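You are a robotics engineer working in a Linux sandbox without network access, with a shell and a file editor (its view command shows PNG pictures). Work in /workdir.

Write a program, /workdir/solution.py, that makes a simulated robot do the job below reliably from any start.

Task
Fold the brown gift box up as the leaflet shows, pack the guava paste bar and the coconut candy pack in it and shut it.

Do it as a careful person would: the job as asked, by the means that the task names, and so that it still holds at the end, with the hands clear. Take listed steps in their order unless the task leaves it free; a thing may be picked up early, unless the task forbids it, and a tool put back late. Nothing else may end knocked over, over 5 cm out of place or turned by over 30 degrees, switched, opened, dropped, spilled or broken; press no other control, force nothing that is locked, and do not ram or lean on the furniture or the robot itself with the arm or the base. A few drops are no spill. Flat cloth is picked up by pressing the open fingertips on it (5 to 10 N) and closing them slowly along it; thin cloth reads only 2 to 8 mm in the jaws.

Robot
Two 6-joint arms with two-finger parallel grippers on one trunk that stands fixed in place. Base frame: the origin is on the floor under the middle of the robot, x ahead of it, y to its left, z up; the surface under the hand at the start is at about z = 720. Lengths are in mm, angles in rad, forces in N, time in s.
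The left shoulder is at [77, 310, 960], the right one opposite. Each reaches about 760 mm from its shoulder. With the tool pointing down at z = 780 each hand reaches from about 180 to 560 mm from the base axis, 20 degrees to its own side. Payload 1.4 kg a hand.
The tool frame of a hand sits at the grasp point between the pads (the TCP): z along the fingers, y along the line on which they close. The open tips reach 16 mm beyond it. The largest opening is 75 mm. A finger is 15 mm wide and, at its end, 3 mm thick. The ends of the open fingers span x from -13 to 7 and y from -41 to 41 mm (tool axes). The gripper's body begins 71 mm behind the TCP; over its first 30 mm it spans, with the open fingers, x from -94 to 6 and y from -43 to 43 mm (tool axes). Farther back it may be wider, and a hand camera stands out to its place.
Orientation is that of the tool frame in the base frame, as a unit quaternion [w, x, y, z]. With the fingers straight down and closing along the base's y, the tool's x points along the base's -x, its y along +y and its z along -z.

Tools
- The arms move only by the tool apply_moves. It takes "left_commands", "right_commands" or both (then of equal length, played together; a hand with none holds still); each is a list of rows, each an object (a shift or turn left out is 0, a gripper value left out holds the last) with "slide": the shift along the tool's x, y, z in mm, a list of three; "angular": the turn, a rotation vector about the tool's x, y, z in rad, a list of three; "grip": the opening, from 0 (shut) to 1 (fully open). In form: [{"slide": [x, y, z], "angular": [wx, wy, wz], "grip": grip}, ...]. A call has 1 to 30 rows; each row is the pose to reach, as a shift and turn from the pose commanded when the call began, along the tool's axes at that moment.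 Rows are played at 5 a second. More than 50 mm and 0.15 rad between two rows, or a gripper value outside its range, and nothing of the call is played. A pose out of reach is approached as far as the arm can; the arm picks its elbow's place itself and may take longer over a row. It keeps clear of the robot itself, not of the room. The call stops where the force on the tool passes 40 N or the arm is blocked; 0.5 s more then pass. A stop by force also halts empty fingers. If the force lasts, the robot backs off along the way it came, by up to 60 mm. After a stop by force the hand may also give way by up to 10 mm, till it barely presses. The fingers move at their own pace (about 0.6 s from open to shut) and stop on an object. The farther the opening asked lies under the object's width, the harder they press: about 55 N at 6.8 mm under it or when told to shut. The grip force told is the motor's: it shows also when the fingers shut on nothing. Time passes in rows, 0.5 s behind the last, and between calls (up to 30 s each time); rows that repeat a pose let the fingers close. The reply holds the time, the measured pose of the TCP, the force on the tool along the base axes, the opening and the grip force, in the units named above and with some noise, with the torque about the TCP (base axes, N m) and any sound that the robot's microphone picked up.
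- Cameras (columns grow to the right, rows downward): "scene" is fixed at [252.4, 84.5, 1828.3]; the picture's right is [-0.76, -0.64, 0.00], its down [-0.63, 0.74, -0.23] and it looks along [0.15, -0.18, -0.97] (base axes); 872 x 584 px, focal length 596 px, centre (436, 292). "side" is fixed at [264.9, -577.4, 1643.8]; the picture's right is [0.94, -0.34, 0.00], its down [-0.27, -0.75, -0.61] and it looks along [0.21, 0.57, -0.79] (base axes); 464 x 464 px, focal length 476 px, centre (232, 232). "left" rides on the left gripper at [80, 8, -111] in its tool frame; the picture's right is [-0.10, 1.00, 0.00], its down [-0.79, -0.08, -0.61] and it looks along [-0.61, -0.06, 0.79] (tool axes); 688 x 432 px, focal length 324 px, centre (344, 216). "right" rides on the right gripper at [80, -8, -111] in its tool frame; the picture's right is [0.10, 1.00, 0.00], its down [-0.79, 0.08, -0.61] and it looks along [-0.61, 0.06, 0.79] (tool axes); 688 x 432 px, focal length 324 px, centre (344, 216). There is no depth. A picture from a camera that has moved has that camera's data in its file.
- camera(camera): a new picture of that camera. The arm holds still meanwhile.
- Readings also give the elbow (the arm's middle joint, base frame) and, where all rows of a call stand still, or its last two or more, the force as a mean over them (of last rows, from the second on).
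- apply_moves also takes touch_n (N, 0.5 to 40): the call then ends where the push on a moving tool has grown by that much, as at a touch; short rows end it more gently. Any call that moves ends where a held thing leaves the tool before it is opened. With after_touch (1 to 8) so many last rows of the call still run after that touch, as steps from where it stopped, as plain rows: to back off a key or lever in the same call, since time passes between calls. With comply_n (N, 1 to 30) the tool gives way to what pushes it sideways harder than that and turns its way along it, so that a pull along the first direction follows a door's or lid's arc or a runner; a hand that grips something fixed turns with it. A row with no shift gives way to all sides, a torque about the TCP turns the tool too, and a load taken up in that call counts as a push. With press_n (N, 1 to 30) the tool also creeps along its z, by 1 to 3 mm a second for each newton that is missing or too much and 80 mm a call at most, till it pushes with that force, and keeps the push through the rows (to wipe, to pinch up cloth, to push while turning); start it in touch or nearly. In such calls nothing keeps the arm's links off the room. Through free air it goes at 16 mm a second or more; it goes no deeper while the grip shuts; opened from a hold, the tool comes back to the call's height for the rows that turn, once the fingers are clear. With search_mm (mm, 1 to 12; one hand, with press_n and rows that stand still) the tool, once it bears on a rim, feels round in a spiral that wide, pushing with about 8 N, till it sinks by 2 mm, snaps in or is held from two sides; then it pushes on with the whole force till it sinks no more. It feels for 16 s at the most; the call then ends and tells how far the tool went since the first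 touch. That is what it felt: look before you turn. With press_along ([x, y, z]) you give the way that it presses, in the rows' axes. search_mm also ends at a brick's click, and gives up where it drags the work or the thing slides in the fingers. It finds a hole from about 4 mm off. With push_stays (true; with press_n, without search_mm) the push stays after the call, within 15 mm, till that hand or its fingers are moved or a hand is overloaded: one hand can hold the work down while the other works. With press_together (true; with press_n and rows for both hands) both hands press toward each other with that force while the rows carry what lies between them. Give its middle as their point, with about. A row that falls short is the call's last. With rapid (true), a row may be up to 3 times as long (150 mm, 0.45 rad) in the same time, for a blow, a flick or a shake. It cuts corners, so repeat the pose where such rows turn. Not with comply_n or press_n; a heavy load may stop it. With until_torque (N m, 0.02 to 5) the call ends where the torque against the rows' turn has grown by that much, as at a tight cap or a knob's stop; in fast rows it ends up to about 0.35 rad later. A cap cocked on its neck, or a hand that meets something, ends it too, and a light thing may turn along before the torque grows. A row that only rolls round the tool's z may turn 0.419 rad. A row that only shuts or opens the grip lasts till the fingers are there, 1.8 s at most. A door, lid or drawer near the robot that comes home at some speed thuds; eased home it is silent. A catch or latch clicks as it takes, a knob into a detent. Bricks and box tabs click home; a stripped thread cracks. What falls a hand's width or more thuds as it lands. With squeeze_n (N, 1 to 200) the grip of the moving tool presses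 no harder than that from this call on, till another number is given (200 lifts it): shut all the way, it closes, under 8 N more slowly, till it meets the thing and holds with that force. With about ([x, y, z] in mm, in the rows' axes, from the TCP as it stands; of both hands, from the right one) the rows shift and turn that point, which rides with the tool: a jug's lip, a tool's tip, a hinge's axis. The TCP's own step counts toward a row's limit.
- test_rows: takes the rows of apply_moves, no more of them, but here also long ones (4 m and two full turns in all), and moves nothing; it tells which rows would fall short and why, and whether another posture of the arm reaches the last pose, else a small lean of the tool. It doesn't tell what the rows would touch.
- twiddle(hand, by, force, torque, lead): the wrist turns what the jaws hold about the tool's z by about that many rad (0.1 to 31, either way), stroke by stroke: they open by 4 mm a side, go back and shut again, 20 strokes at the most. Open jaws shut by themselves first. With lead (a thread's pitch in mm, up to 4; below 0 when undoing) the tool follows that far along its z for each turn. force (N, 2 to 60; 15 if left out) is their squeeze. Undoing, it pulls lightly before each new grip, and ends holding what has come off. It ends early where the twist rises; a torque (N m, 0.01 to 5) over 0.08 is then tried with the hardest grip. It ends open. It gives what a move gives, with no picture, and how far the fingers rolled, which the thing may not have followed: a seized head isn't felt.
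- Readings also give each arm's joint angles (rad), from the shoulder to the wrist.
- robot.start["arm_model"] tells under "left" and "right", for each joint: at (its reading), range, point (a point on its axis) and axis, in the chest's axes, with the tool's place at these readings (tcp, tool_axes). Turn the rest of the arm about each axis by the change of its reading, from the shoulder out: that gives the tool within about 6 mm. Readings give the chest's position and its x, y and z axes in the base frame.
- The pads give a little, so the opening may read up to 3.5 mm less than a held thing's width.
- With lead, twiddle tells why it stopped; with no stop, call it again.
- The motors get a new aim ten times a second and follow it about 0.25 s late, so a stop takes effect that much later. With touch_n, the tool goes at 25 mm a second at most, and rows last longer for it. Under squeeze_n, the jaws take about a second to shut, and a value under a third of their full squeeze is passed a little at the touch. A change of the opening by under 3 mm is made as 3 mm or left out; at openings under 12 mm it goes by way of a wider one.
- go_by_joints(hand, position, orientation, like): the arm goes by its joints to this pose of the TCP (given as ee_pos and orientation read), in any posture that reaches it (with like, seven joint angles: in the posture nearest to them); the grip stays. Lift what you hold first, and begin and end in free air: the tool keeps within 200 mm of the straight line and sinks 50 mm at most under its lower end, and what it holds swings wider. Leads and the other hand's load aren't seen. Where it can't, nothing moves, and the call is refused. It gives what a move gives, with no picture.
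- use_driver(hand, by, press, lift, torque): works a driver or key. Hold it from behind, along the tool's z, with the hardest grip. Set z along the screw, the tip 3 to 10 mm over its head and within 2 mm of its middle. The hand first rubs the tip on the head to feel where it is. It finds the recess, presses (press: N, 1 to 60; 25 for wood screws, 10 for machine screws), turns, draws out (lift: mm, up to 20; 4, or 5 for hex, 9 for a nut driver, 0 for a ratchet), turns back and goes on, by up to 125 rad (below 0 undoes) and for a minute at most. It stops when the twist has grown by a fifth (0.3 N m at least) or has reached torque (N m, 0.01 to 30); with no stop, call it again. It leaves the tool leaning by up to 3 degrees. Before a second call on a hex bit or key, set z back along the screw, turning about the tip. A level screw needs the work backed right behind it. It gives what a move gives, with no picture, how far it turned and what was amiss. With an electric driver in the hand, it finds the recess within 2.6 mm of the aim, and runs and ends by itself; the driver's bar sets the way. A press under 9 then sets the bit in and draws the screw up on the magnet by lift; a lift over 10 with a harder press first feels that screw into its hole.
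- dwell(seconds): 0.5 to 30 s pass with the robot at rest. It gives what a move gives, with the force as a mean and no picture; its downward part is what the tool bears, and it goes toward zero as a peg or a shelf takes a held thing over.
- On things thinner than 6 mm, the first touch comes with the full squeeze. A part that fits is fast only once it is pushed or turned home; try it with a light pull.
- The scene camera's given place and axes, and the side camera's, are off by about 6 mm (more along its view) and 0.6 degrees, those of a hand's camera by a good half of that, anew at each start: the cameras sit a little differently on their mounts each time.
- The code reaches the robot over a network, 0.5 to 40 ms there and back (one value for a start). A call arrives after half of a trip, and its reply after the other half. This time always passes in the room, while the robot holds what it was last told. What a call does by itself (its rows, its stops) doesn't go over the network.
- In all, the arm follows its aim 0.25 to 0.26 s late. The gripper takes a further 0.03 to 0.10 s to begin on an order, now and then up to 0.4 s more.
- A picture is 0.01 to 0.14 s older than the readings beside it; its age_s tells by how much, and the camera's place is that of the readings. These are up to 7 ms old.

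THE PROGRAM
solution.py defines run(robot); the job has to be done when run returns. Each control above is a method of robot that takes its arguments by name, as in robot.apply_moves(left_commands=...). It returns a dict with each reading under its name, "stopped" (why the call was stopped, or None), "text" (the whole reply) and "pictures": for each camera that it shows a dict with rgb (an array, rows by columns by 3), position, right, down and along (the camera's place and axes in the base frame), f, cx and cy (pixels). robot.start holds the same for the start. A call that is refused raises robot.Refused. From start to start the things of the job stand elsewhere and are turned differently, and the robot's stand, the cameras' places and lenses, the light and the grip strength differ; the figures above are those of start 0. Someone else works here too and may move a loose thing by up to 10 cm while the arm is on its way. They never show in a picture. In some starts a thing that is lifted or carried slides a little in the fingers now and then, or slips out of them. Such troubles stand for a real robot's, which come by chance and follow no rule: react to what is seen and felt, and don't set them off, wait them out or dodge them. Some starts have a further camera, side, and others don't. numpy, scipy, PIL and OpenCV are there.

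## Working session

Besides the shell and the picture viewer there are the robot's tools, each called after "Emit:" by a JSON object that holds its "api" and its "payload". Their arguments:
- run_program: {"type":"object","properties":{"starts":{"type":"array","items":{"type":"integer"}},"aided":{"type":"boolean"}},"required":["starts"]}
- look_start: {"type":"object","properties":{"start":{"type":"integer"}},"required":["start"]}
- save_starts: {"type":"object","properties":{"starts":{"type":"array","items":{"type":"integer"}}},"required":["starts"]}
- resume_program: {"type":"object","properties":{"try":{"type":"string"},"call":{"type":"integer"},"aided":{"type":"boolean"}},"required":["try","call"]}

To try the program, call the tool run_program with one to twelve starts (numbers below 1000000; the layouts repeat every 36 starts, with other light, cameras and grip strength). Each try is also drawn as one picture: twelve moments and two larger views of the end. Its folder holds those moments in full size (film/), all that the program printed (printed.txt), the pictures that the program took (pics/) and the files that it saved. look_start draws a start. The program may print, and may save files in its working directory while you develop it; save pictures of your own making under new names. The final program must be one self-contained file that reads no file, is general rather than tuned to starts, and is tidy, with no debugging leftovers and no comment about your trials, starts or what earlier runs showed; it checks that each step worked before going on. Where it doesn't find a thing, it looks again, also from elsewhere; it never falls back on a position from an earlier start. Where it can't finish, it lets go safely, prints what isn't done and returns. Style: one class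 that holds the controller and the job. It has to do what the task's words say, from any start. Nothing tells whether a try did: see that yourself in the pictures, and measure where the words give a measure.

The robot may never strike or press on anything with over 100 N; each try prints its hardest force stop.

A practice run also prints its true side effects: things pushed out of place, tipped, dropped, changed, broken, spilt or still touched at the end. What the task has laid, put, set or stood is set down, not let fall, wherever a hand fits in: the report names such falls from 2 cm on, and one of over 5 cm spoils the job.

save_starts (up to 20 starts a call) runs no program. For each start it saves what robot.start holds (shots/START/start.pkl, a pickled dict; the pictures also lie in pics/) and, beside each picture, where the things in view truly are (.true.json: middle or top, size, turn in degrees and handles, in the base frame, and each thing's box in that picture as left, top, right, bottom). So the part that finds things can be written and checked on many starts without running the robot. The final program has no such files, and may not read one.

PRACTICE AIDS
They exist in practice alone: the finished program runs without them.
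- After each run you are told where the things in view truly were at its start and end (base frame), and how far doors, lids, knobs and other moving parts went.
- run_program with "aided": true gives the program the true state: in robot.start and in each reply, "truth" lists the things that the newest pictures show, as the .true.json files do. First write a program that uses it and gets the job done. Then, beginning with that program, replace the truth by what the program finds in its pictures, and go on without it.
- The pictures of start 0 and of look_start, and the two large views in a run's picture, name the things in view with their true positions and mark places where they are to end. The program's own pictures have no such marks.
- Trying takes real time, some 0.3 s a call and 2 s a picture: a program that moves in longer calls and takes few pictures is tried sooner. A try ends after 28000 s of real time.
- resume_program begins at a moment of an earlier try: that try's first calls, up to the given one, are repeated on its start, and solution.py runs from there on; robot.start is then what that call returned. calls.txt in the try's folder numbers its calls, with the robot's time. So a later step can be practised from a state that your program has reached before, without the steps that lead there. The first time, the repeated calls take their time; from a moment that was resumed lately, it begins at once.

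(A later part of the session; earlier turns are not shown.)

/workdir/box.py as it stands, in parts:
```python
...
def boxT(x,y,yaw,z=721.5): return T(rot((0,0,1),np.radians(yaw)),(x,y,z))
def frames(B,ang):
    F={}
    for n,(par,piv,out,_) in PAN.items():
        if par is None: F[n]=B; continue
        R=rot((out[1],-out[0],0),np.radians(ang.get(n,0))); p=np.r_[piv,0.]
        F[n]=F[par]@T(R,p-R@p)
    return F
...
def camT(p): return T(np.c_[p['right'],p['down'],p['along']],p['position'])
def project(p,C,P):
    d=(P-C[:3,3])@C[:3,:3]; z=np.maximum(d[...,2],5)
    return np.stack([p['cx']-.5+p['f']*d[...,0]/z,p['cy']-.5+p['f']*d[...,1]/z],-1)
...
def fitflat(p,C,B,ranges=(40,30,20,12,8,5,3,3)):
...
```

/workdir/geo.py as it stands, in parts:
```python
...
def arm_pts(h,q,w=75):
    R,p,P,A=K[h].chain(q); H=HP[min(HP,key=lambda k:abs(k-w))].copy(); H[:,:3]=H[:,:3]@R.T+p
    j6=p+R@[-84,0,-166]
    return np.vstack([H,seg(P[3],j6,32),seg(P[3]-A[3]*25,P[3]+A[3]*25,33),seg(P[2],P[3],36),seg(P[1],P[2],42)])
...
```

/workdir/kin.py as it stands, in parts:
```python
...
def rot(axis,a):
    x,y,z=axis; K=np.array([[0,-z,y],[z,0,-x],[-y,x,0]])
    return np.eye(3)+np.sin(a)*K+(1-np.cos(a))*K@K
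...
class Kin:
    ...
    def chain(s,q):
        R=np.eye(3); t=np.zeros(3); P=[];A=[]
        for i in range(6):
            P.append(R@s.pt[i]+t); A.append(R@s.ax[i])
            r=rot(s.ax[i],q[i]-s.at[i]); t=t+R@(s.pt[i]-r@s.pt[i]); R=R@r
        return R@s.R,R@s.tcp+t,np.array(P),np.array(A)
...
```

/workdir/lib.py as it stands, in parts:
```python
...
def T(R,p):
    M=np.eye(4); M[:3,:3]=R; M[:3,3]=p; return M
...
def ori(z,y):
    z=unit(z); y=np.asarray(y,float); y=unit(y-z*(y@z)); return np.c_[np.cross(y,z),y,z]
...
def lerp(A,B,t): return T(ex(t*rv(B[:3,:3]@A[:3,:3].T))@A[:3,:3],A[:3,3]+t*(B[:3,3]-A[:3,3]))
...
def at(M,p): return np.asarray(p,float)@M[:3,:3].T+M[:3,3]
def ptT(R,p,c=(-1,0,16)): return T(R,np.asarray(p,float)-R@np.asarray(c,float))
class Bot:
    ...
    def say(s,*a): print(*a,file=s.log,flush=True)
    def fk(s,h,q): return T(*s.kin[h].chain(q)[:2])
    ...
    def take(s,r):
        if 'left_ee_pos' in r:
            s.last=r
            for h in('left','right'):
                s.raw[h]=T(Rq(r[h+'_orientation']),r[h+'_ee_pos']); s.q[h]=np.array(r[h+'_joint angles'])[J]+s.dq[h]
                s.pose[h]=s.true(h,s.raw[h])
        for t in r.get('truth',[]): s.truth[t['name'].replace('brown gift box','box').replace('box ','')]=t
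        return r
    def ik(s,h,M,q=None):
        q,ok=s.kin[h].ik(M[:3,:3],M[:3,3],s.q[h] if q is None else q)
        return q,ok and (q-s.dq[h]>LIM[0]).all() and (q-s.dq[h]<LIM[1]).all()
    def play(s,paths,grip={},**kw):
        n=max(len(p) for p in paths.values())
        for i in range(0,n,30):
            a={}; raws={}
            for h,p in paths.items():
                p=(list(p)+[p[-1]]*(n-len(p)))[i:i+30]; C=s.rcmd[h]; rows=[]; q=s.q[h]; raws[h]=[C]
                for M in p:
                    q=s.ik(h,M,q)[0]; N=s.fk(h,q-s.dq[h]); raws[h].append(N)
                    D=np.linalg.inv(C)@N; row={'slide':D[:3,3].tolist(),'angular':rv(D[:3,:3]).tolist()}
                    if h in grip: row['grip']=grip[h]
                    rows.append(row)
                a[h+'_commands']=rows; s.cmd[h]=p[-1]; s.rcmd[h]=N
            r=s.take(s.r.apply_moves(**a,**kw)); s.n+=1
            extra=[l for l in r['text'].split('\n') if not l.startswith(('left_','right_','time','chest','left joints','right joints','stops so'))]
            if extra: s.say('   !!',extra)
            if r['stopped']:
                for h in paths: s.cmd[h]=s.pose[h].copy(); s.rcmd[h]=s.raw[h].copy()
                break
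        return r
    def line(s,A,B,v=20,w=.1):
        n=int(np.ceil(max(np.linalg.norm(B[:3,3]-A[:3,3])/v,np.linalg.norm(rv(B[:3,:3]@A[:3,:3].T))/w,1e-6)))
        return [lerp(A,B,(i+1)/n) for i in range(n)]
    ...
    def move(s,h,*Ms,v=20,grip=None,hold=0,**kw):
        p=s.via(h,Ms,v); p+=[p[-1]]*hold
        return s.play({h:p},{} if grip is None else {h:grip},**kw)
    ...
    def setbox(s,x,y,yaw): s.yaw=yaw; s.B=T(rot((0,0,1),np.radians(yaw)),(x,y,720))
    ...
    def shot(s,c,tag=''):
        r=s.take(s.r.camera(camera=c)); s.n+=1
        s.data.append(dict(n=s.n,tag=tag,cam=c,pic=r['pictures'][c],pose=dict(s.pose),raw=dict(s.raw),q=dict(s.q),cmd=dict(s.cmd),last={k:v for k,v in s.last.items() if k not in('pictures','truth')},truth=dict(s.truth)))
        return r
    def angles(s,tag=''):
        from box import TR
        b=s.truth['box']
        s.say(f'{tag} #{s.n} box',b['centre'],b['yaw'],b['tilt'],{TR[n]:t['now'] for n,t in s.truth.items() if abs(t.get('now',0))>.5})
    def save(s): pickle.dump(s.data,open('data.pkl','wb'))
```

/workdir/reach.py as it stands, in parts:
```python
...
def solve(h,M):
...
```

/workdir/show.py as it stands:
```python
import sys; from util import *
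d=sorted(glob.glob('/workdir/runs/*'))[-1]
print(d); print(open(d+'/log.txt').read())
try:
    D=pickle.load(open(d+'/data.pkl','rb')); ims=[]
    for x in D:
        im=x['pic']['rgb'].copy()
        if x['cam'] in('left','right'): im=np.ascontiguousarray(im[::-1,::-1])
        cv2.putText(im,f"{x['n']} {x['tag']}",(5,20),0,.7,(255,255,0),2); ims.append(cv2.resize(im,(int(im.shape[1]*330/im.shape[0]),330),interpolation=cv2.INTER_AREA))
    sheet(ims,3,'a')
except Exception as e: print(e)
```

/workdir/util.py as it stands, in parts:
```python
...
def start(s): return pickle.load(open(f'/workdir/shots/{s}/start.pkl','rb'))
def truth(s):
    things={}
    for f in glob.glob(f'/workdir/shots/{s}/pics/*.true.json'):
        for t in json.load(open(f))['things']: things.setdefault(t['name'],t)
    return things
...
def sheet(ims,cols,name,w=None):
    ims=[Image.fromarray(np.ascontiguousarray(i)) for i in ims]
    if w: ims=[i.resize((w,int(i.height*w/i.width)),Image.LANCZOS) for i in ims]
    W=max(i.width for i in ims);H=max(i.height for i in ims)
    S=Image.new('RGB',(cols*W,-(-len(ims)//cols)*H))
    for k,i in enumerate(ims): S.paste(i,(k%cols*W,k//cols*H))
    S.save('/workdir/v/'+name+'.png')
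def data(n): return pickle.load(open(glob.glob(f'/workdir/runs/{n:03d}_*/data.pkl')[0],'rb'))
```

```bash
cd /workdir; python3 show.py
```

```text
/workdir/runs/012_start15
a in [ 30.6 -44.4  17.8] out [  30.2 -119.3   13.7] F [ 0.1 -0.4  2.9] w 75.0 g 0.0
 #3 box [361.0, -76.0, 721.0] -96.0 0 {}
   !! ['stopped in row 4 (right hand): the force on the tool passed its limit at 40 N (the readings are from after the stop); the commanded pose is now the measured one']
b in [ 31.  -44.6   7.6] out [  30.7 -119.5    4.3] F [-0.4 -0.3  1.1] w 75.0 g 0.0
 #6 box [362.0, -76.0, 722.0] -96.0 0 {}
c in [ 28.7 -47.5   4.6] out [  28.4 -116.4    1.8] F [ 3.7 -3.9 23.7] w 69.0 g 0.2
 #7 box [365.0, -76.0, 721.0] -96.0 0 {}
d in [ 29.3 -47.3   4.3] out [  28.9 -115.1    2.5] F [ 3.7 -5.9 21.3] w 67.8 g 10.6
 #8 box [365.0, -76.0, 721.0] -96.0 0 {'front': 0.8}
p-3 in [ 29.4 -47.2   4.5] out [  29.  -115.     6.2] F [ 3.4 -5.8 19.5] w 67.8 g 10.2
 #10 box [365.0, -76.0, 721.0] -96.0 0 {'front': 3.9}
p-6 in [ 29.1 -47.5   4.6] out [  28.7 -114.7   10.4] F [ 2.4 -4.5 18.1] w 67.5 g 9.4
 #11 box [365.0, -76.0, 721.0] -96.0 0 {'front': 7.7}
p-10 in [ 28.5 -49.9   4.7] out [  28.3 -112.9   15.1] F [ 1.8 -3.7 17.6] w 63.8 g 6.1
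 #12 box [366.0, -76.0, 721.0] -96.0 0 {'front': 12.0}
p-15 in [ 28.8 -50.3   5.1] out [  28.5 -111.8   20.7] F [ 1.6 -2.7 15.4] w 63.5 g 5.3
 #13 box [366.0, -76.0, 721.0] -96.0 0 {'front': 17.0}
p-22 in [ 28.6 -50.1   5.4] out [  28.3 -108.8   28.7] F [ 1.8 -1.6 13. ] w 63.2 g 3.3
 #15 box [366.0, -76.0, 721.0] -96.0 0 {'front': 24.1}
p-30 in [ 27.9 -50.9   6. ] out [  27.  -104.6   37.4] F [ 1.  -0.2  8.8] w 62.2 g 0.1
 #16 box [366.0, -76.0, 721.0] -96.0 0 {'front': 5.9}
p-40 in [ 28.3 -51.7   7.5] out [ 27.1 -98.8  48.1] F [0.2 0.3 9.7] w 62.2 g 0.1
 #18 box [366.0, -76.0, 721.0] -96.0 0 {'front': 5.9}
p-50 in [ 28.2 -51.4   8.5] out [ 27.1 -90.3  57.1] F [ 0.1 -0.7  7.4] w 62.2 g 0.0
 #19 box [366.0, -76.0, 721.0] -96.0 0 {'front': 5.9}
open #22 box [366.0, -76.0, 721.0] -96.0 0 {'front': 5.9}
   IK? right [294.2 -99.6 825.1] [0.5, 0.98, 1.3, 1.55, 0.96, -1.1]
free #24 box [363.0, -76.0, 722.0] -96.0 0 {'front': 5.9}
later #24 box [363.0, -76.0, 722.0] -96.0 0 {'front': 5.9}
```

```bash
cd /workdir; cat > t.py <<'E'
from util import *; from lib import *; from reach import K
np.set_printoptions(precision=2,suppress=True,linewidth=170)
X=[];Y=[]
for n in (7,8,10,11,12):
    try: D=data(n)
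    except Exception as e: print(n,e); continue
    seen=set()
    for d in D:
        if 'cmd' not in d: continue
        for h in('left','right'):
            key=(h,tuple(d['q'][h].round(3)))
            if key in seen: continue
            seen.add(key)
            C=d['cmd'][h]; qc=K[h].ik(C[:3,:3],C[:3,3],d['q'][h])[0]
            qp=K[h].ik(d['pose'][h][:3,:3],d['pose'][h][:3,3],d['q'][h])[0]
            R,p,P,A=K[h].chain(qp-np.radians(CAL[15][h])); Jm=np.vstack([np.cross(A,p-P).T/1000,A.T])
            w=np.r_[d['last'][h+'_ft_force'],d['last'][h+'_moment']]; tau=Jm.T@w
            X.append(qp-qc);Y.append(tau)
            if np.linalg.norm(w[:3])>6: print(n,d['n'],h[0],np.degrees(qp-qc),tau,w[:3])
X=np.array(X);Y=np.array(Y)
for j in range(6):
    k=X[:,j]@Y[:,j]/(X[:,j]@X[:,j]); print(j,k,np.std(Y[:,j]-k*X[:,j]),np.std(Y[:,j]))
E
python3 t.py
```

```text
7 4 l [-0.14 -3.39 -0.45  3.62 -0.33  0.21] [-0.31 -3.83 -0.27  1.11 -0.1   0.17] [-3.9  5.3 12.5]
7 11 l [-0.19 -3.42 -0.37  3.47 -0.46  0.2 ] [-0.3  -4.14 -0.64  0.9  -0.09  0.13] [-3.5  4.8 12.8]
7 19 l [-0.21 -3.37 -0.53  3.55 -0.31  0.42] [-0.08 -3.97 -0.66  0.84 -0.12  0.15] [-3.6  4.1 12.2]
7 27 l [-0.22 -3.36 -0.55  3.56 -0.31  0.42] [-0.13 -4.7  -1.18  0.64 -0.17  0.08] [-3.2  4.  13.6]
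7 35 l [-0.27 -3.3  -0.65  3.6  -0.44  0.46] [-0.25 -4.47 -0.95  0.76 -0.15  0.19] [-3.4  4.3 13.3]
7 43 l [-0.26 -3.27 -0.72  3.63 -0.44  0.47] [-0.77 -4.55 -1.16  0.6   0.1   0.08] [-2.2  4.8 13.1]
8 4 l [-0.28 -3.19 -0.5   1.69 -2.3   0.74] [-0.5  -3.68 -0.84  0.24 -0.57  0.22] [-2.1  4.  11.1]
8 7 l [-2.72 -2.53 -0.5   0.02 -4.21  0.47] [-3.83 -2.32 -0.42  0.28 -1.01  0.27] [ 4.  10.   7.4]
8 7 r [ 0.46 -3.98  1.5  -0.81 -5.74 -2.96] [ 0.44 -4.85  1.81 -0.15 -0.86 -0.48] [-14.4 -13.5  19.3]
8 11 l [-1.8  -2.78 -0.76  0.2  -2.64  0.85] [-2.18 -4.15 -1.5   0.02 -0.29  0.22] [ 1.5  5.8 11.8]
8 15 l [-1.61 -2.79 -0.89  0.28 -2.48  0.84] [-1.9  -3.89 -1.09  0.21 -0.38  0.23] [ 0.4  6.1 11.6]
8 18 l [-1.56 -2.78 -0.93  0.28 -2.45  0.89] [-2.06 -3.76 -0.93  0.27 -0.24  0.23] [ 0.3  6.5 11.4]
8 27 l [-1.26 -2.76 -0.96  0.04 -2.01  1.42] [-2.03 -3.79 -1.34 -0.   -0.2   0.2 ] [ 1.2  5.4 10.7]
10 4 l [-0.32 -2.82 -1.04 -1.69 -3.82  0.96] [-0.47 -3.44 -1.65 -0.37 -0.61  0.24] [0.2 1.3 9.1]
10 7 r [ 0.38 -1.24  1.02  3.34 -3.33  1.87] [ 0.76 -0.69  2.22  1.09 -0.93  0.4 ] [-7.6 -2.9  9.8]
11 8 r [-0.41 -2.89 -1.47  1.29  1.9  -0.27] [ 0.01 -4.03 -2.16 -0.01  0.13  0.04] [ 0.   0.2 13.6]
12 9 r [ 0.79 -3.67 -0.55  3.92  1.84  0.88] [ 0.67 -4.94 -0.65  1.15  0.51  0.12] [-6.3 -3.  21.3]
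12 14 r [ 0.44 -3.22 -0.51  3.36  0.78  0.61] [ 0.41 -4.22 -1.17  0.89  0.11  0.09] [-2.9 -1.3 15.4]
12 17 r [-0.14 -2.61 -0.43  2.72 -0.59  0.9 ] [-0.2  -2.49 -0.65  0.87 -0.09  0.22] [-0.3 -1.   8.8]
12 20 r [-0.19 -1.86 -0.43  3.11 -1.04  0.66] [ 0.18 -2.16 -0.3   1.17 -0.33  0.23] [-0.7  0.   7.4]
0 75.94931412667071 0.25311243650269377 0.8724850944506841
1 65.33093263222686 0.8262208303761271 1.939174765630685
2 69.10957106783766 0.5492684574926503 0.8647343499845135
3 13.286047579656406 0.3226184277992155 0.46766290928574006
4 8.638941489820837 0.1870215481678853 0.3516048087351632
5 10.36860630949555 0.08872193501356408 0.153456255855511
```

View /workdir/v/a.png

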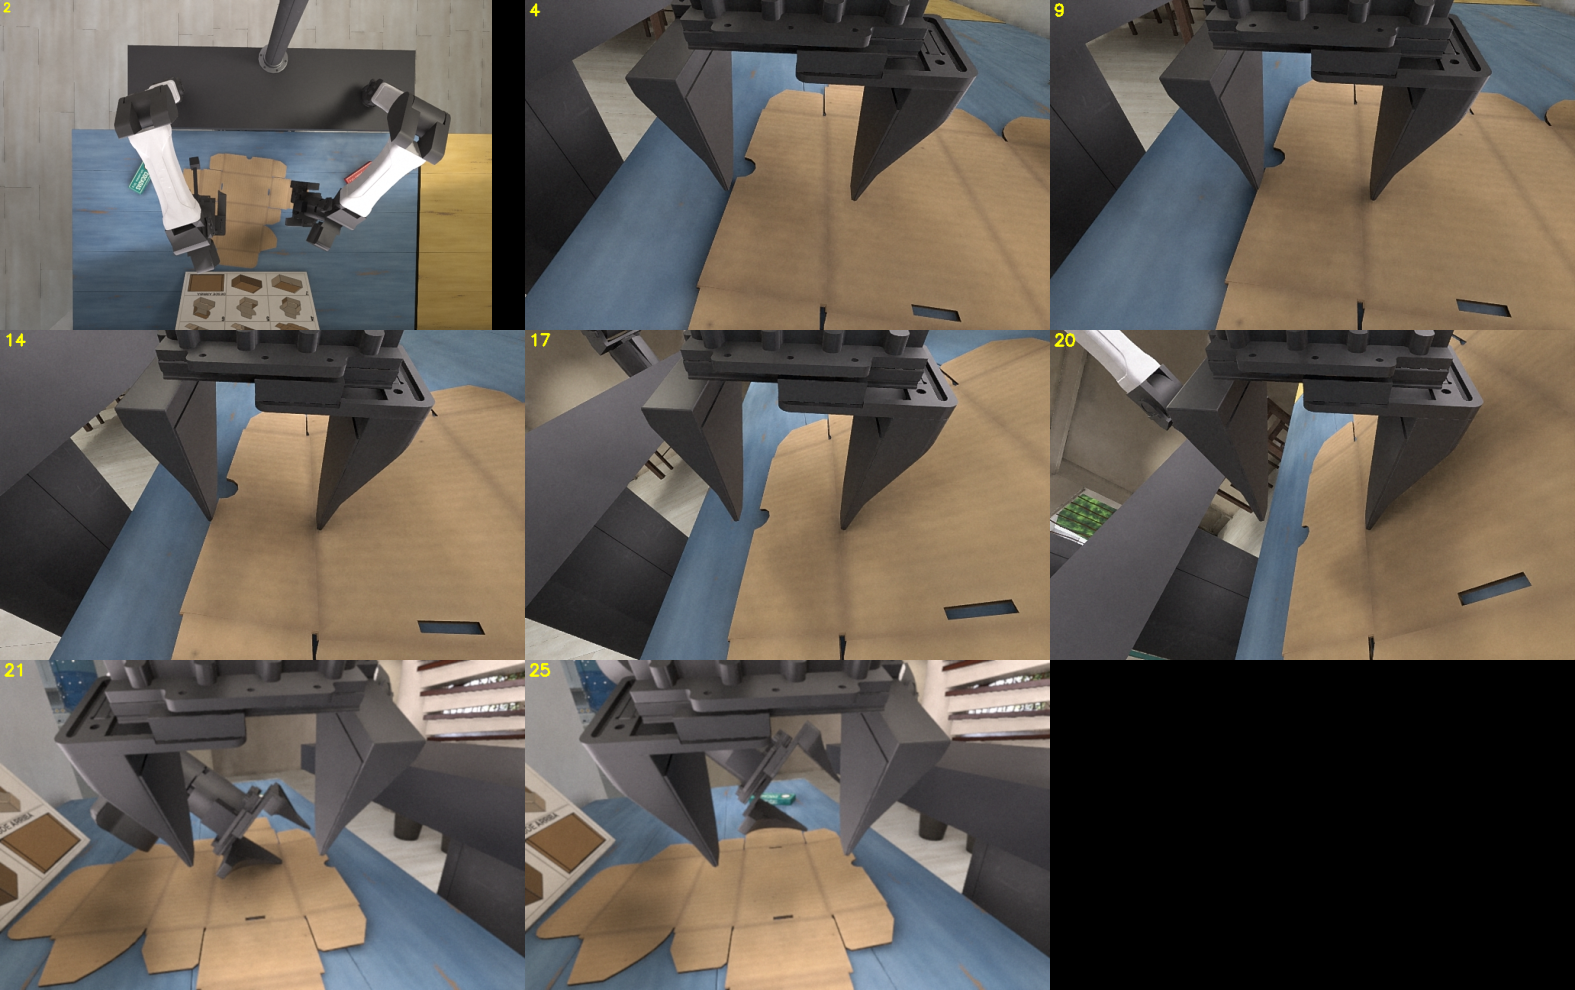

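```bash
cd /workdir; cat >> lib.py <<'E'
    KP=np.array([80,80,80,10,10,10.])*1000
    def load(s,h,M,F,c=(-1,0,16)):
        q=s.ik(h,M)[0]; R,p,P,A=s.kin[h].chain(q)
        return s.fk(h,q+np.cross(A,at(M,c)-P)@np.asarray(F,float)/s.KP)
    def locate(s):
        from box import TR,PAN
        b=s.truth['box']; a=[(0,0)]; w=[b['centre'][:2]]
        for n,t in s.truth.items():
            if n in TR and PAN[TR[n]][0]=='floor': a.append(PAN[TR[n]][1]); w.append(t['pivot'][:2])
        a=np.array(a,float); w=np.array(w,float); yaw=b['yaw']
        if len(a)>2:
            za=(a-a.mean(0))@[1,1j]; zw=(w-w.mean(0))@[1,1j]; yaw=np.degrees(np.angle((zw*za.conj()).sum()))
        c=w.mean(0)-rot((0,0,1),np.radians(yaw))[:2,:2]@a.mean(0); s.setbox(*c,yaw)
        s.ang={TR[n]:t['now'] for n,t in s.truth.items() if n in TR}
    def H(s,n,th=0,ang=None):
        """frame on the hinge of n: x along hinge, y outward along panel, z = inner face normal"""
        from box import frames,PAN
        a=dict(s.ang if ang is None else ang); a[n]=th; _,piv,out,_=PAN[n]
        return frames(s.B@T(np.eye(3),(0,0,1.5)),a)[n]@T(np.c_[[out[1],-out[0],0],[out[0],out[1],0],[0,0,1]],(*piv,0))
def Rx(d): return rot((1,0,0),np.radians(d))
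def Ry(d): return rot((0,1,0),np.radians(d))
def Rz(d): return rot((0,0,1),np.radians(d))
def face(Hn,u,r,beta=0,flip=1,n=0,c=(-1,0,16)):
    """jaws across the faces of the panel, fingers toward the hinge, leaning by beta toward +x of the hinge frame"""
    return Hn@ptT(Rz(beta)@ori((0,-1,0),(0,0,flip)),(u,r,n),c)
def pinch(H0,u,d,z,phi,w,beta=0,flip=1):
    """inner fingertip d inside the hinge and z over the mid-plane, jaws line turned up by phi"""
    return H0@ptT(Rx(phi)@Ry(-beta)@ori((0,0,-1),(0,flip,0)),(u,-d,z),(-1,-flip*w/2,16))
E
cat > t.py <<'E'
from geo import *
class R: start=start(15)
import os; os.chdir('/tmp'); b=Bot(R); b.setbox(361,-76,-96.3); b.ang={}
def ev(h,Ms,w,ang):
    out=[]
    for M,a in zip(Ms,ang):
        m,q=solve(h,M)
        if q is None: return None
        p=arm_pts(h,q,w); out.append((m,(p[:,0]-p[:,3])[p[:,2]+p[:,3]>860][:-8].min() if 0 else K[h].chain(q)[2][3][0],(p[p[:,3]>0,2]-p[p[:,3]>0,3]).min()-720))
    return np.min(out,0)
np.set_printoptions(precision=2)
for n in('front','back'):
  for h in('left','right'):
    for fl in(1,-1):
        for be in(-45,-30,-15,0,15,30,45):
            r=ev(h,[face(b.H(n,t),0,25,be,fl) for t in(45,70,90,115,130)],20,[0]*5)
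            if r is not None and r[0]>0: print(n,h,fl,be,'face',r)
            r=ev(h,[pinch(b.H(n,0),0,8,1.5,t,70,be,fl) for t in(0,25,50)],75,[0]*5)
            if r is not None and r[0]>0: print(n,h,fl,be,'pinch',r)
E
python3 t.py
```

```text
front left 1 -45 face [  0.26 161.98  22.68]
front left 1 -30 face [  0.11 152.31  35.16]
front left -1 -45 pinch [  0.38 266.45  17.06]
front right 1 15 pinch [  0.1  271.61  44.22]
front right 1 30 pinch [  0.36 255.17  39.3 ]
front right 1 45 pinch [  0.33 239.    17.06]
front right -1 15 face [  0.26 144.55  40.57]
front right -1 30 face [  0.15 134.57  35.16]
back left 1 15 pinch [  0.24 256.17  44.22]
back left 1 30 pinch [  0.72 259.15  39.3 ]
back left 1 45 pinch [  0.5  271.04  17.05]
back right 1 -45 face [  0.08 231.17  22.68]
back right 1 -45 pinch [  0.06 272.63  -9.24]
back right 1 -30 pinch [  0.03 251.88  11.66]
back right -1 -45 face [  0.03 259.91 -16.55]
back right -1 -45 pinch [  0.14 237.55  17.06]
back right -1 -30 pinch [  0.4  236.05  39.31]
back right -1 -15 pinch [  0.57 245.48  44.24]
back right -1 0 pinch [  0.68 265.95  45.78]
back right -1 15 pinch [  0.33 298.48  29.91]
```

```bash
cd /workdir; cat > solution.py <<'E'
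import sys; sys.path.insert(0,'/workdir')
from lib import *
def run(robot):
    b=Bot(robot); b.setbox(361,-76,-96.3); P=b.P
    b.move('left',P((-200,0,120),0,30),v=40)
    b.shot('scene'); b.locate()
    H=b.H('front',0); Hi=np.linalg.inv(H)
    def st(t,h='right'):
        w=b.last[h+'_width']; M=Hi@b.pose[h]
        b.say(t,at(M,(-1,-w/2,16)),at(M,(-1,w/2,16)),'F',Hi[:3,:3]@b.last[h+'_ft_force'],'w',w,'g',b.last[h+'_grasp_force']); b.angles()
    def Q(z,phi,w=75,F=0,d=7): return b.load('right',pinch(H,-30,d,z,phi,w,25,1),(0,0,-F),(-1,-w/2,16))
    b.move('right',Q(60,-3),Q(14,-3),grip=1,v=30,hold=1); st('a')
    b.move('right',Q(2,-3),v=3); b.move('right',Q(2,-2,F=17),v=3,hold=1); st('b')
    b.move('right',Q(2,-1,70,F=17),grip=.7,hold=5,squeeze_n=5); st('c')
    for p in(3,10,20,30,40,50,58):
        b.move('right',Q(2,p,b.last['right_width'],F=17),v=4); st(f'p{p}')
    b.shot('left')
    b.move('right',b.cmd['right'],grip=1,hold=3,squeeze_n=200); st('open')
    b.move('right',Q(2,58),Q(40,50),Q(70,20),v=15); b.angles('free')
    b.take(robot.dwell(seconds=10)); b.angles('later')
    b.shot('left'); b.locate()
    b.save()
E
```

```text
(no output)
```

Emit:
{"api": "run_program", "payload": {"starts": [15], "aided": true}}

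```text
start 15: the program ran to its end; ended at 45 s after 18 calls; force stops 0; side effects: none; picture: runs/013_start15/film.png
truly, at the start (base frame, mm): brown gift box middle [361.0, -76.0, 721.0], turned -96.0 degrees; guava paste bar middle [310.0, 324.0, 730.0], turned -55.0 degrees; brown gift box inside top [365.0, -77.0, 723.0], turned -96.0 degrees; coconut candy pack middle [317.0, -425.0, 729.0], turned -29.0 degrees; brown gift box left wall top middle [378.0, 78.0, 721.0], turned to -0.0 degrees (shut 90.0, open 0.0); brown gift box left front ear middle [292.0, 40.0, 721.0], turned to -0.0 degrees (shut 90.0, open 0.0); brown gift box left inner wall middle [382.0, 111.0, 721.0], turned to -0.0 degrees (shut 90.0, open 0.0); brown gift box left outer wall middle [374.0, 43.0, 721.0], turned to -0.0 degrees (shut 90.0, open 0.0); brown gift box right outer wall middle [347.0, -195.0, 721.0], turned to -0.0 degrees (shut 90.0, open 0.0); brown gift box right wall top middle [343.0, -230.0, 721.0], turned to -0.0 degrees (shut 90.0, open 0.0); brown gift box right inner wall middle [340.0, -264.0, 721.0], turned to -0.0 degrees (shut 90.0, open 0.0); brown gift box left back ear middle [454.0, 22.0, 721.0], turned to 0.0 degrees (shut 90.0, open 0.0); brown gift box right front ear middle [268.0, -174.0, 721.0], turned to -0.0 degrees (shut 90.0, open 0.0); brown gift box right back ear middle [430.0, -192.0, 721.0], turned to 0.0 degrees (shut 90.0, open 0.0); brown gift box front wall middle [279.0, -67.0, 721.0], turned to 0.0 degrees (shut 90.0, open 0.0); brown gift box back wall middle [443.0, -85.0, 721.0], turned to -0.0 degrees (shut 90.0, open 0.0)
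truly, at the end (base frame, mm): brown gift box middle [359.0, -72.0, 722.0], turned -96.0 degrees; guava paste bar middle [310.0, 324.0, 730.0], turned -55.0 degrees; brown gift box inside top [363.0, -73.0, 723.0], turned -96.0 degrees; coconut candy pack middle [317.0, -425.0, 729.0], turned -29.0 degrees; brown gift box front wall middle [276.0, -63.0, 722.0], turned to 0.3 degrees (shut 90.0, open 0.0); brown gift box right front ear middle [266.0, -170.0, 722.0], turned to 0.0 degrees (shut 90.0, open 0.0); brown gift box left inner wall middle [379.0, 115.0, 722.0], turned to 0.1 degrees (shut 90.0, open 0.0); brown gift box right outer wall middle [346.0, -192.0, 722.0], turned to 0.1 degrees (shut 90.0, open 0.0); brown gift box left wall top middle [375.0, 82.0, 722.0], turned to 0.0 degrees (shut 90.0, open 0.0); brown gift box left outer wall middle [372.0, 47.0, 722.0], turned to 0.3 degrees (shut 90.0, open 0.0); brown gift box right wall top middle [342.0, -226.0, 722.0], turned to -0.1 degrees (shut 90.0, open 0.0); brown gift box left front ear middle [289.0, 43.0, 722.0], turned to -0.0 degrees (shut 90.0, open 0.0); brown gift box back wall middle [441.0, -81.0, 722.0], turned to -0.0 degrees (shut 90.0, open 0.0); brown gift box left back ear middle [451.0, 26.0, 722.0], turned to 0.0 degrees (shut 90.0, open 0.0); brown gift box right back ear middle [428.0, -188.0, 722.0], turned to 0.0 degrees (shut 90.0, open 0.0); brown gift box right inner wall middle [339.0, -260.0, 722.0], turned to -0.0 degrees (shut 90.0, open 0.0)
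truly, parts that move: brown gift box left wall top turns from 90 (shut) to 0 (open) degrees: -0 at the start, -0 to -0 on the way, 0 at the end; brown gift box left front ear turns from 90 (shut) to 0 (open) degrees: -0 at the start, -0 to -0 on the way, -0 at the end; brown gift box left inner wall turns from 90 (shut) to 0 (open) degrees: -0 at the start, -0 to 0.1 on the way, 0.1 at the end; brown gift box left outer wall turns from 90 (shut) to 0 (open) degrees: -0 at the start, -0 to 0.3 on the way, 0.3 at the end; brown gift box right outer wall turns from 90 (shut) to 0 (open) degrees: -0 at the start, -0 to 0.1 on the way, 0.1 at the end; brown gift box right wall top turns from 90 (shut) to 0 (open) degrees: -0 at the start, -0.1 to -0 on the way, -0.1 at the end; brown gift box right inner wall turns from 90 (shut) to 0 (open) degrees: -0 at the start, -0 to -0 on the way, -0 at the end; brown gift box left back ear turns from 90 (shut) to 0 (open) degrees: 0 at the start, 0 to 0 on the way, 0 at the end
```

```bash
cd /workdir; python3 show.py
```

```text
/workdir/runs/013_start15
a [-30.5  -8.9  15.8] [-30.2  66.   11.5] F [-0.1  0.1  0.9] w 75.0 g 0.0
 #3 box [361.0, -76.0, 721.0] -96.0 0 {}
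b [-34.9  -1.3   3.2] [-32.9  73.1   3.9] F [-2.3 -3.8 23. ] w 74.5 g 0.2
 #5 box [361.0, -76.0, 722.0] -96.0 0 {}
c [-33.2  -2.2   3.8] [-31.3  70.    4.8] F [-0.5  1.5 21.4] w 72.2 g 2.9
 #6 box [361.0, -76.0, 721.0] -96.0 0 {}
p3 [-33.    0.2   4.1] [-32.5  52.3   6.1] F [-1.9 -0.7 18.8] w 52.2 g 0.3
 #7 box [360.0, -76.0, 721.0] -96.0 0 {}
p10 [-34.7  -4.1   4.2] [-34.2  47.   13.5] F [-0.6  1.8 20.4] w 52.0 g 0.0
 #8 box [360.0, -76.0, 721.0] -96.0 0 {}
p20 [-34.4  -5.4   4.6] [-33.8  43.2  22.3] F [-1.3  1.4 19.6] w 51.8 g 0.1
 #9 box [360.0, -76.0, 721.0] -96.0 0 {}
p30 [-34.8  -7.3   4.4] [-34.1  37.3  30. ] F [-1.5  2.  19.5] w 51.5 g 0.0
 #10 box [360.0, -76.0, 721.0] -96.0 0 {}
p40 [-34.6  -7.9   4. ] [-33.8  31.6  36.6] F [-2.3  1.3 19.7] w 51.2 g 0.0
 #11 box [360.0, -76.0, 721.0] -96.0 0 {}
p50 [-34.5  -9.3   3.7] [-33.8  23.9  42.3] F [ 1.2 -2.2 15.7] w 51.0 g 0.0
 #12 box [360.0, -76.0, 721.0] -96.0 0 {}
p58 [-34.   -9.3   3.4] [-33.5  18.3  46.3] F [-1.1  2.8 18.1] w 51.0 g 0.0
 #13 box [360.0, -76.0, 721.0] -96.0 0 {}
open [-34.5 -10.    2.9] [-32.9  27.7  65.9] F [-0.7  1.6 20. ] w 73.5 g 0.0
 #15 box [360.0, -76.0, 721.0] -96.0 0 {}
free #16 box [359.0, -72.0, 722.0] -96.0 0 {}
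later #16 box [359.0, -72.0, 722.0] -96.0 0 {}
```

```bash
cd /workdir; python3 - <<'E'
s=open('lib.py').read()
s=s.replace("""                for M in p:
                    q=s.ik(h,M,q)[0]""","""                for k,M in enumerate(p):
                    q=s.ik(h,M,q)[0]""")
s=s.replace("if h in grip: row['grip']=grip[h]","if h in grip: row['grip']=grip[h] if np.isscalar(grip[h]) else grip[h][min(i+k,len(grip[h])-1)]")
s=s.replace("    KP=np.array","""    def keys(s,h,ks,v=20,**kw):
        A=s.cmd[h]; w0=s.w.get(h,75); p=[]; g=[]
        for B,w,*n in ks:
            L=s.line(A,B,v); L=[lerp(A,B,(i+1)/n[0]) for i in range(n[0])] if n and n[0]>len(L) else L
            p+=L; g+=[w/75]*len(L); A=B; w0=w
        s.w[h]=w0; q=s.q[h]
        for M in p:
            q,ok=s.ik(h,M,q)
            if not ok: s.say('   IK?',h,M[:3,3],q.round(2).tolist()); break
        return s.play({h:p},{h:g},**kw)
    w={}
    KP=np.array""")
open('lib.py','w').write(s)
E
cat > solution.py <<'E'
import sys; sys.path.insert(0,'/workdir')
from lib import *
def run(robot):
    b=Bot(robot); b.setbox(361,-76,-96.3); P=b.P
    b.move('left',P((-200,0,120),0,30),v=40)
    b.shot('scene'); b.locate()
    H=b.H('front',0); Hi=np.linalg.inv(H)
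    def st(t,h='right'):
        w=b.last[h+'_width']; M=Hi@b.pose[h]
        b.say(t,at(M,(-1,-w/2,16)),at(M,(-1,w/2,16)),'F',Hi[:3,:3]@b.last[h+'_ft_force'],'w',w,'g',b.last[h+'_grasp_force'],'ang',b.truth['front wall']['now'])
    def Q(z,phi,w=75,F=0,share=0,d=7): return b.load('right',pinch(H,-30,d,z,phi,w,25,1),(0,0,-F),(-1,-w/2+share*w,16)),w
    b.move('right',Q(60,-3)[0],Q(14,-3)[0],grip=1,v=30,hold=1); st('a')
    b.keys('right',[Q(2,-2.5)],v=3); b.keys('right',[(*Q(2,-2.5,F=14,share=.45),5)]); st('b')
    b.keys('right',[(*Q(2,-2.5,69,14,.4),2),(*Q(2,-2.5,64,15,.35,d=4),3)]); st('c')
    for p,w in((0,64),(5,61),(10,61),(20,58),(30,58),(40,55),(50,55),(58,52)):
        b.keys('right',[(*Q(2,p,w,17,0,d=max(w-60,-3)),3)]); st(f'p{p}')
    b.shot('left')
    b.keys('right',[(b.cmd['right'],75,3)]); st('open')
    b.move('right',Q(2,58)[0],Q(40,50)[0],Q(70,20)[0],v=15); b.angles('free')
    b.take(robot.dwell(seconds=10)); b.angles('later')
    b.shot('left'); b.locate()
    b.save()
E
```

```text
(no output)
```

Emit:
{"api": "run_program", "payload": {"starts": [15], "aided": true}}

```text
start 15: the program ran to its end; ended at 38 s after 19 calls; force stops 0; side effects: none; picture: runs/014_start15/film.png
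truly, at the start (base frame, mm): brown gift box middle [361.0, -76.0, 721.0], turned -96.0 degrees; guava paste bar middle [310.0, 324.0, 730.0], turned -55.0 degrees; brown gift box inside top [365.0, -77.0, 723.0], turned -96.0 degrees; coconut candy pack middle [317.0, -425.0, 729.0], turned -29.0 degrees; brown gift box left wall top middle [378.0, 78.0, 721.0], turned to -0.0 degrees (shut 90.0, open 0.0); brown gift box left front ear middle [292.0, 40.0, 721.0], turned to -0.0 degrees (shut 90.0, open 0.0); brown gift box left inner wall middle [382.0, 111.0, 721.0], turned to -0.0 degrees (shut 90.0, open 0.0); brown gift box left outer wall middle [374.0, 43.0, 721.0], turned to -0.0 degrees (shut 90.0, open 0.0); brown gift box right outer wall middle [347.0, -195.0, 721.0], turned to -0.0 degrees (shut 90.0, open 0.0); brown gift box right wall top middle [343.0, -230.0, 721.0], turned to -0.0 degrees (shut 90.0, open 0.0); brown gift box right inner wall middle [340.0, -264.0, 721.0], turned to -0.0 degrees (shut 90.0, open 0.0); brown gift box left back ear middle [454.0, 22.0, 721.0], turned to 0.0 degrees (shut 90.0, open 0.0); brown gift box right front ear middle [268.0, -174.0, 721.0], turned to -0.0 degrees (shut 90.0, open 0.0); brown gift box right back ear middle [430.0, -192.0, 721.0], turned to 0.0 degrees (shut 90.0, open 0.0); brown gift box front wall middle [279.0, -67.0, 721.0], turned to 0.0 degrees (shut 90.0, open 0.0); brown gift box back wall middle [443.0, -85.0, 721.0], turned to -0.0 degrees (shut 90.0, open 0.0)
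truly, at the end (base frame, mm): brown gift box middle [368.0, -74.0, 722.0], turned -96.0 degrees; guava paste bar middle [310.0, 324.0, 730.0], turned -55.0 degrees; brown gift box inside top [372.0, -75.0, 723.0], turned -96.0 degrees; coconut candy pack middle [317.0, -425.0, 729.0], turned -29.0 degrees; brown gift box front wall middle [285.0, -66.0, 722.0], turned to 0.4 degrees (shut 90.0, open 0.0); brown gift box right front ear middle [276.0, -173.0, 722.0], turned to -0.0 degrees (shut 90.0, open 0.0); brown gift box left inner wall middle [387.0, 114.0, 722.0], turned to -0.0 degrees (shut 90.0, open 0.0); brown gift box left wall top middle [384.0, 80.0, 722.0], turned to -0.0 degrees (shut 90.0, open 0.0); brown gift box right outer wall middle [355.0, -194.0, 722.0], turned to -0.0 degrees (shut 90.0, open 0.0); brown gift box left outer wall middle [380.0, 45.0, 722.0], turned to 0.0 degrees (shut 90.0, open 0.0); brown gift box right wall top middle [352.0, -228.0, 722.0], turned to 0.0 degrees (shut 90.0, open 0.0); brown gift box left front ear middle [298.0, 41.0, 722.0], turned to -0.0 degrees (shut 90.0, open 0.0); brown gift box left back ear middle [460.0, 24.0, 722.0], turned to 0.1 degrees (shut 90.0, open 0.0); brown gift box back wall middle [450.0, -83.0, 722.0], turned to 0.1 degrees (shut 90.0, open 0.0); brown gift box right inner wall middle [348.0, -262.0, 722.0], turned to 0.0 degrees (shut 90.0, open 0.0); brown gift box right back ear middle [438.0, -190.0, 722.0], turned to 0.0 degrees (shut 90.0, open 0.0)
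truly, parts that move: brown gift box left wall top turns from 90 (shut) to 0 (open) degrees: -0 at the start, -0 to -0 on the way, -0 at the end; brown gift box left front ear turns from 90 (shut) to 0 (open) degrees: -0 at the start, -0 to -0 on the way, -0 at the end; brown gift box left inner wall turns from 90 (shut) to 0 (open) degrees: -0 at the start, -0 to -0 on the way, -0 at the end; brown gift box left outer wall turns from 90 (shut) to 0 (open) degrees: -0 at the start, -0 to -0 on the way, 0 at the end; brown gift box right outer wall turns from 90 (shut) to 0 (open) degrees: -0 at the start, -0 to 0.1 on the way, -0 at the end; brown gift box right wall top turns from 90 (shut) to 0 (open) degrees: -0 at the start, -0 to -0 on the way, 0 at the end; brown gift box right inner wall turns from 90 (shut) to 0 (open) degrees: -0 at the start, -0 to -0 on the way, 0 at the end; brown gift box left back ear turns from 90 (shut) to 0 (open) degrees: 0 at the start, 0 to 0.1 on the way, 0.1 at the end
```

```bash
cd /workdir; python3 show.py
```

```text
/workdir/runs/014_start15
a [-29.8  -8.7  16. ] [-29.4  66.2  11.6] F [0.  0.  0.9] w 75.0 g 0.0 ang 0.0
b [-31.4  -5.1   6.6] [-30.4  69.7   4.9] F [-3.2 -2.6 22.3] w 74.8 g 0.2 ang -0.2
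c [-31.5   4.    5. ] [-30.6  68.2   4.7] F [-1.6 -1.4 21.3] w 64.2 g 4.3 ang -0.0
p0 [-33.2   4.9   4. ] [-32.3  68.3   5.9] F [-1.2  5.4 22.5] w 63.5 g 0.2 ang 0.0
p5 [-33.3   4.1   3.9] [-32.8  63.8   9.9] F [-1.3  3.2 19.2] w 60.0 g 0.0 ang 0.0
p10 [-33.2   2.6   4.4] [-32.6  61.5  15.5] F [-1.3  1.9 20.7] w 60.0 g 0.1 ang 0.0
p20 [-33.1   1.3   4.7] [-32.4  54.6  23.6] F [ 0.3  0.5 18.3] w 56.5 g 0.0 ang 0.0
p30 [-32.9   0.4   4.5] [-32.4  49.5  31.9] F [-1.   1.7 18.9] w 56.2 g 0.1 ang 0.0
p40 [-33.4  -1.    4.1] [-32.6  42.6  39.3] F [-1.3  1.7 20.2] w 56.0 g 0.0 ang 0.0
p50 [-32.1  -1.3   3.7] [-31.8  35.7  45.5] F [-2.3  4.1 20.5] w 55.8 g 0.1 ang 0.0
p58 [-32.6  -1.8   3.3] [-32.4  26.   45.4] F [-2.3  2.5 19.5] w 50.5 g 0.1 ang 0.1
open [-32.8  -2.7   3.2] [-31.8  35.7  65.5] F [-0.3  0.1 20. ] w 73.2 g 0.2 ang 0.1
free #17 box [368.0, -74.0, 722.0] -96.0 0 {}
later #17 box [368.0, -74.0, 722.0] -96.0 0 {}
```

```bash
cd /workdir; cat > t.py <<'E'
from util import *; from lib import *; from box import *
D=data(12); ims=[]
for d in D[1:3]:
    p=d['pic']; B=boxT(*{4:(361,-76),9:(365,-76)}[d['n']],-96.3)
    C0=camT(p); mount=np.linalg.inv(d['raw']['right'])@C0
    Cm=d['pose']['right']@mount
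    C,n,r,_=fitflat(p,Cm,B); print(n,r,'cam fit - model',(np.linalg.inv(Cm)@C)[:3,3],np.degrees(rv((np.linalg.inv(Cm)@C)[:3,:3])))
    w=d['last']['right_width']; k=5
    im=cv2.resize(p['rgb'],None,fx=k,fy=k,interpolation=cv2.INTER_CUBIC)
    im=np.clip((im/255.)**.6*255,0,255).astype(np.uint8)
    for s in(1,-1):
        P=np.array([[5,s*w/2,16],[-8,s*w/2,16],[5,s*w/2,0],[5,s*w/2,-20]])
        uv=project(p,mount,P)
        for u in uv: cv2.circle(im,tuple(np.round((u+.5)*k).astype(int)),3,(0,255,0),-1)
        u=((uv[0]+.5)*k).astype(int); ims.append(im[u[1]-150:u[1]+250,u[0]-190:u[0]+190][::-1,::-1]); print(uv[0])
sheet(ims,4,'b')
print(mount.round(2))
E
python3 t.py
```

```text
100 0.15755356897947304 cam fit - model [-5.7 -3.9 -1.5] [-0.8  1.  -0.4]
[428.2 182.9]
[261.7 168.7]
80 0.24038558318114783 cam fit - model [-5.1 -1.4 -1.7] [-0.6  0.9 -0.6]
[421.  182.1]
[270.6 169.7]
[[   0.1   -0.8   -0.6   79.6]
 [   1.     0.1    0.1   -8.9]
 [  -0.    -0.6    0.8 -109.9]
 [   0.     0.     0.     1. ]]
```

View /workdir/v/b.png

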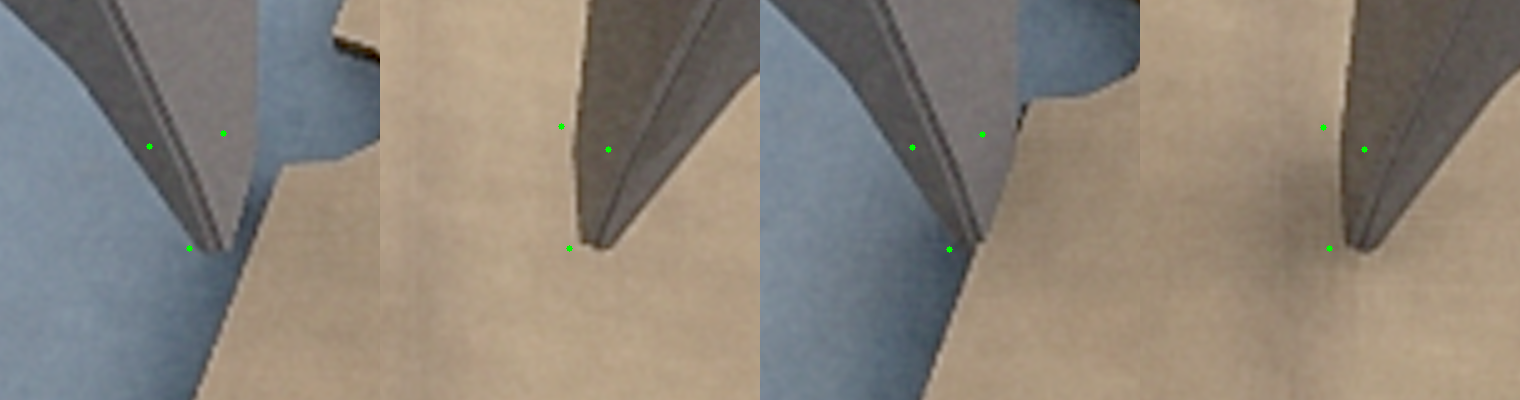

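```bash
cd /workdir; cat > t.py <<'E'
from util import *; from lib import *; from box import *
ims=[]
for s in range(36):
    S=start(s)
    if s<12: print(s,S['chest position'],np.round(S['chest axes'][0],4).tolist(),[(round(S['pictures'][h]['f']),S['pictures'][h]['rgb'].shape[:2],S['pictures'][h]['cx']) for h in('left','right')])
    if s>=6: continue
    for h in('left','right'):
        p=S['pictures'][h]; mount=np.linalg.inv(T(Rq(S[h+'_orientation']),S[h+'_ee_pos']))@camT(p); k=3
        if s<2: print(mount[:3,3],np.degrees(rv(mount[:3,:3])))
        im=cv2.resize(p['rgb'],None,fx=k,fy=k,interpolation=cv2.INTER_CUBIC); im=np.clip((im/255.)**.6*255,0,255).astype(np.uint8)
        for sg in(1,-1):
            uv=project(p,mount,np.array([[5,sg*37.5,16],[-8,sg*37.5,16],[5,sg*37.5,-10]]))
            for u in uv: cv2.circle(im,tuple(np.round((u+.5)*k).astype(int)),2,(0,255,0),-1)
            u=((uv[0]+.5)*k).astype(int); ims.append(im[u[1]-50:u[1]+170,u[0]-95:u[0]+95][::-1,::-1])
sheet(ims,8,'b')
E
python3 t.py
```

```text
0 [-0.1, 0.0, 960.0] [1.0, 0.0004, 0.0] [(324, (432, 688), 344.0), (324, (432, 688), 344.0)]
[  79.8    7.4 -110.5] [-28.5 -31.3  91.8]
[  80.9   -8.7 -110.1] [-30.6 -27.8  81.1]
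1 [-0.1, -0.1, 960.0] [1.0, 0.0, 0.0] [(324, (432, 688), 344.0), (324, (432, 688), 344.0)]
[  80.3    8.1 -110.5] [-28.5 -31.3  91.7]
[  81.7   -8.6 -109.2] [-30.5 -27.7  81. ]
2 [-0.1, -0.1, 960.0] [1.0, 0.0, 0.0] [(324, (432, 688), 344.0), (324, (432, 688), 344.0)]
3 [-0.0, 0.1, 960.1] [1.0, 0.0, 0.0] [(324, (432, 688), 344.0), (324, (432, 688), 344.0)]
4 [0.1, 0.0, 960.0] [1.0, 0.0004, 0.0] [(324, (432, 688), 344.0), (324, (432, 688), 344.0)]
5 [0.1, -0.0, 960.0] [1.0, 0.0, 0.0] [(324, (432, 688), 344.0), (324, (432, 688), 344.0)]
6 [0.2, 0.0, 960.1] [1.0, 0.0004, 0.0] [(324, (432, 688), 344.0), (324, (432, 688), 344.0)]
7 [-0.0, -0.1, 960.1] [1.0, 0.0, 0.0] [(324, (432, 688), 344.0), (324, (432, 688), 344.0)]
8 [0.0, -0.0, 960.1] [1.0, 0.0004, 0.0] [(324, (432, 688), 344.0), (324, (432, 688), 344.0)]
9 [0.0, -0.1, 960.1] [1.0, 0.0004, 0.0] [(324, (432, 688), 344.0), (324, (432, 688), 344.0)]
10 [0.1, 0.0, 960.1] [1.0, 0.0, 0.0] [(324, (432, 688), 344.0), (324, (432, 688), 344.0)]
11 [-0.2, 0.0, 960.1] [1.0, 0.0, 0.0] [(324, (432, 688), 344.0), (324, (432, 688), 344.0)]
```

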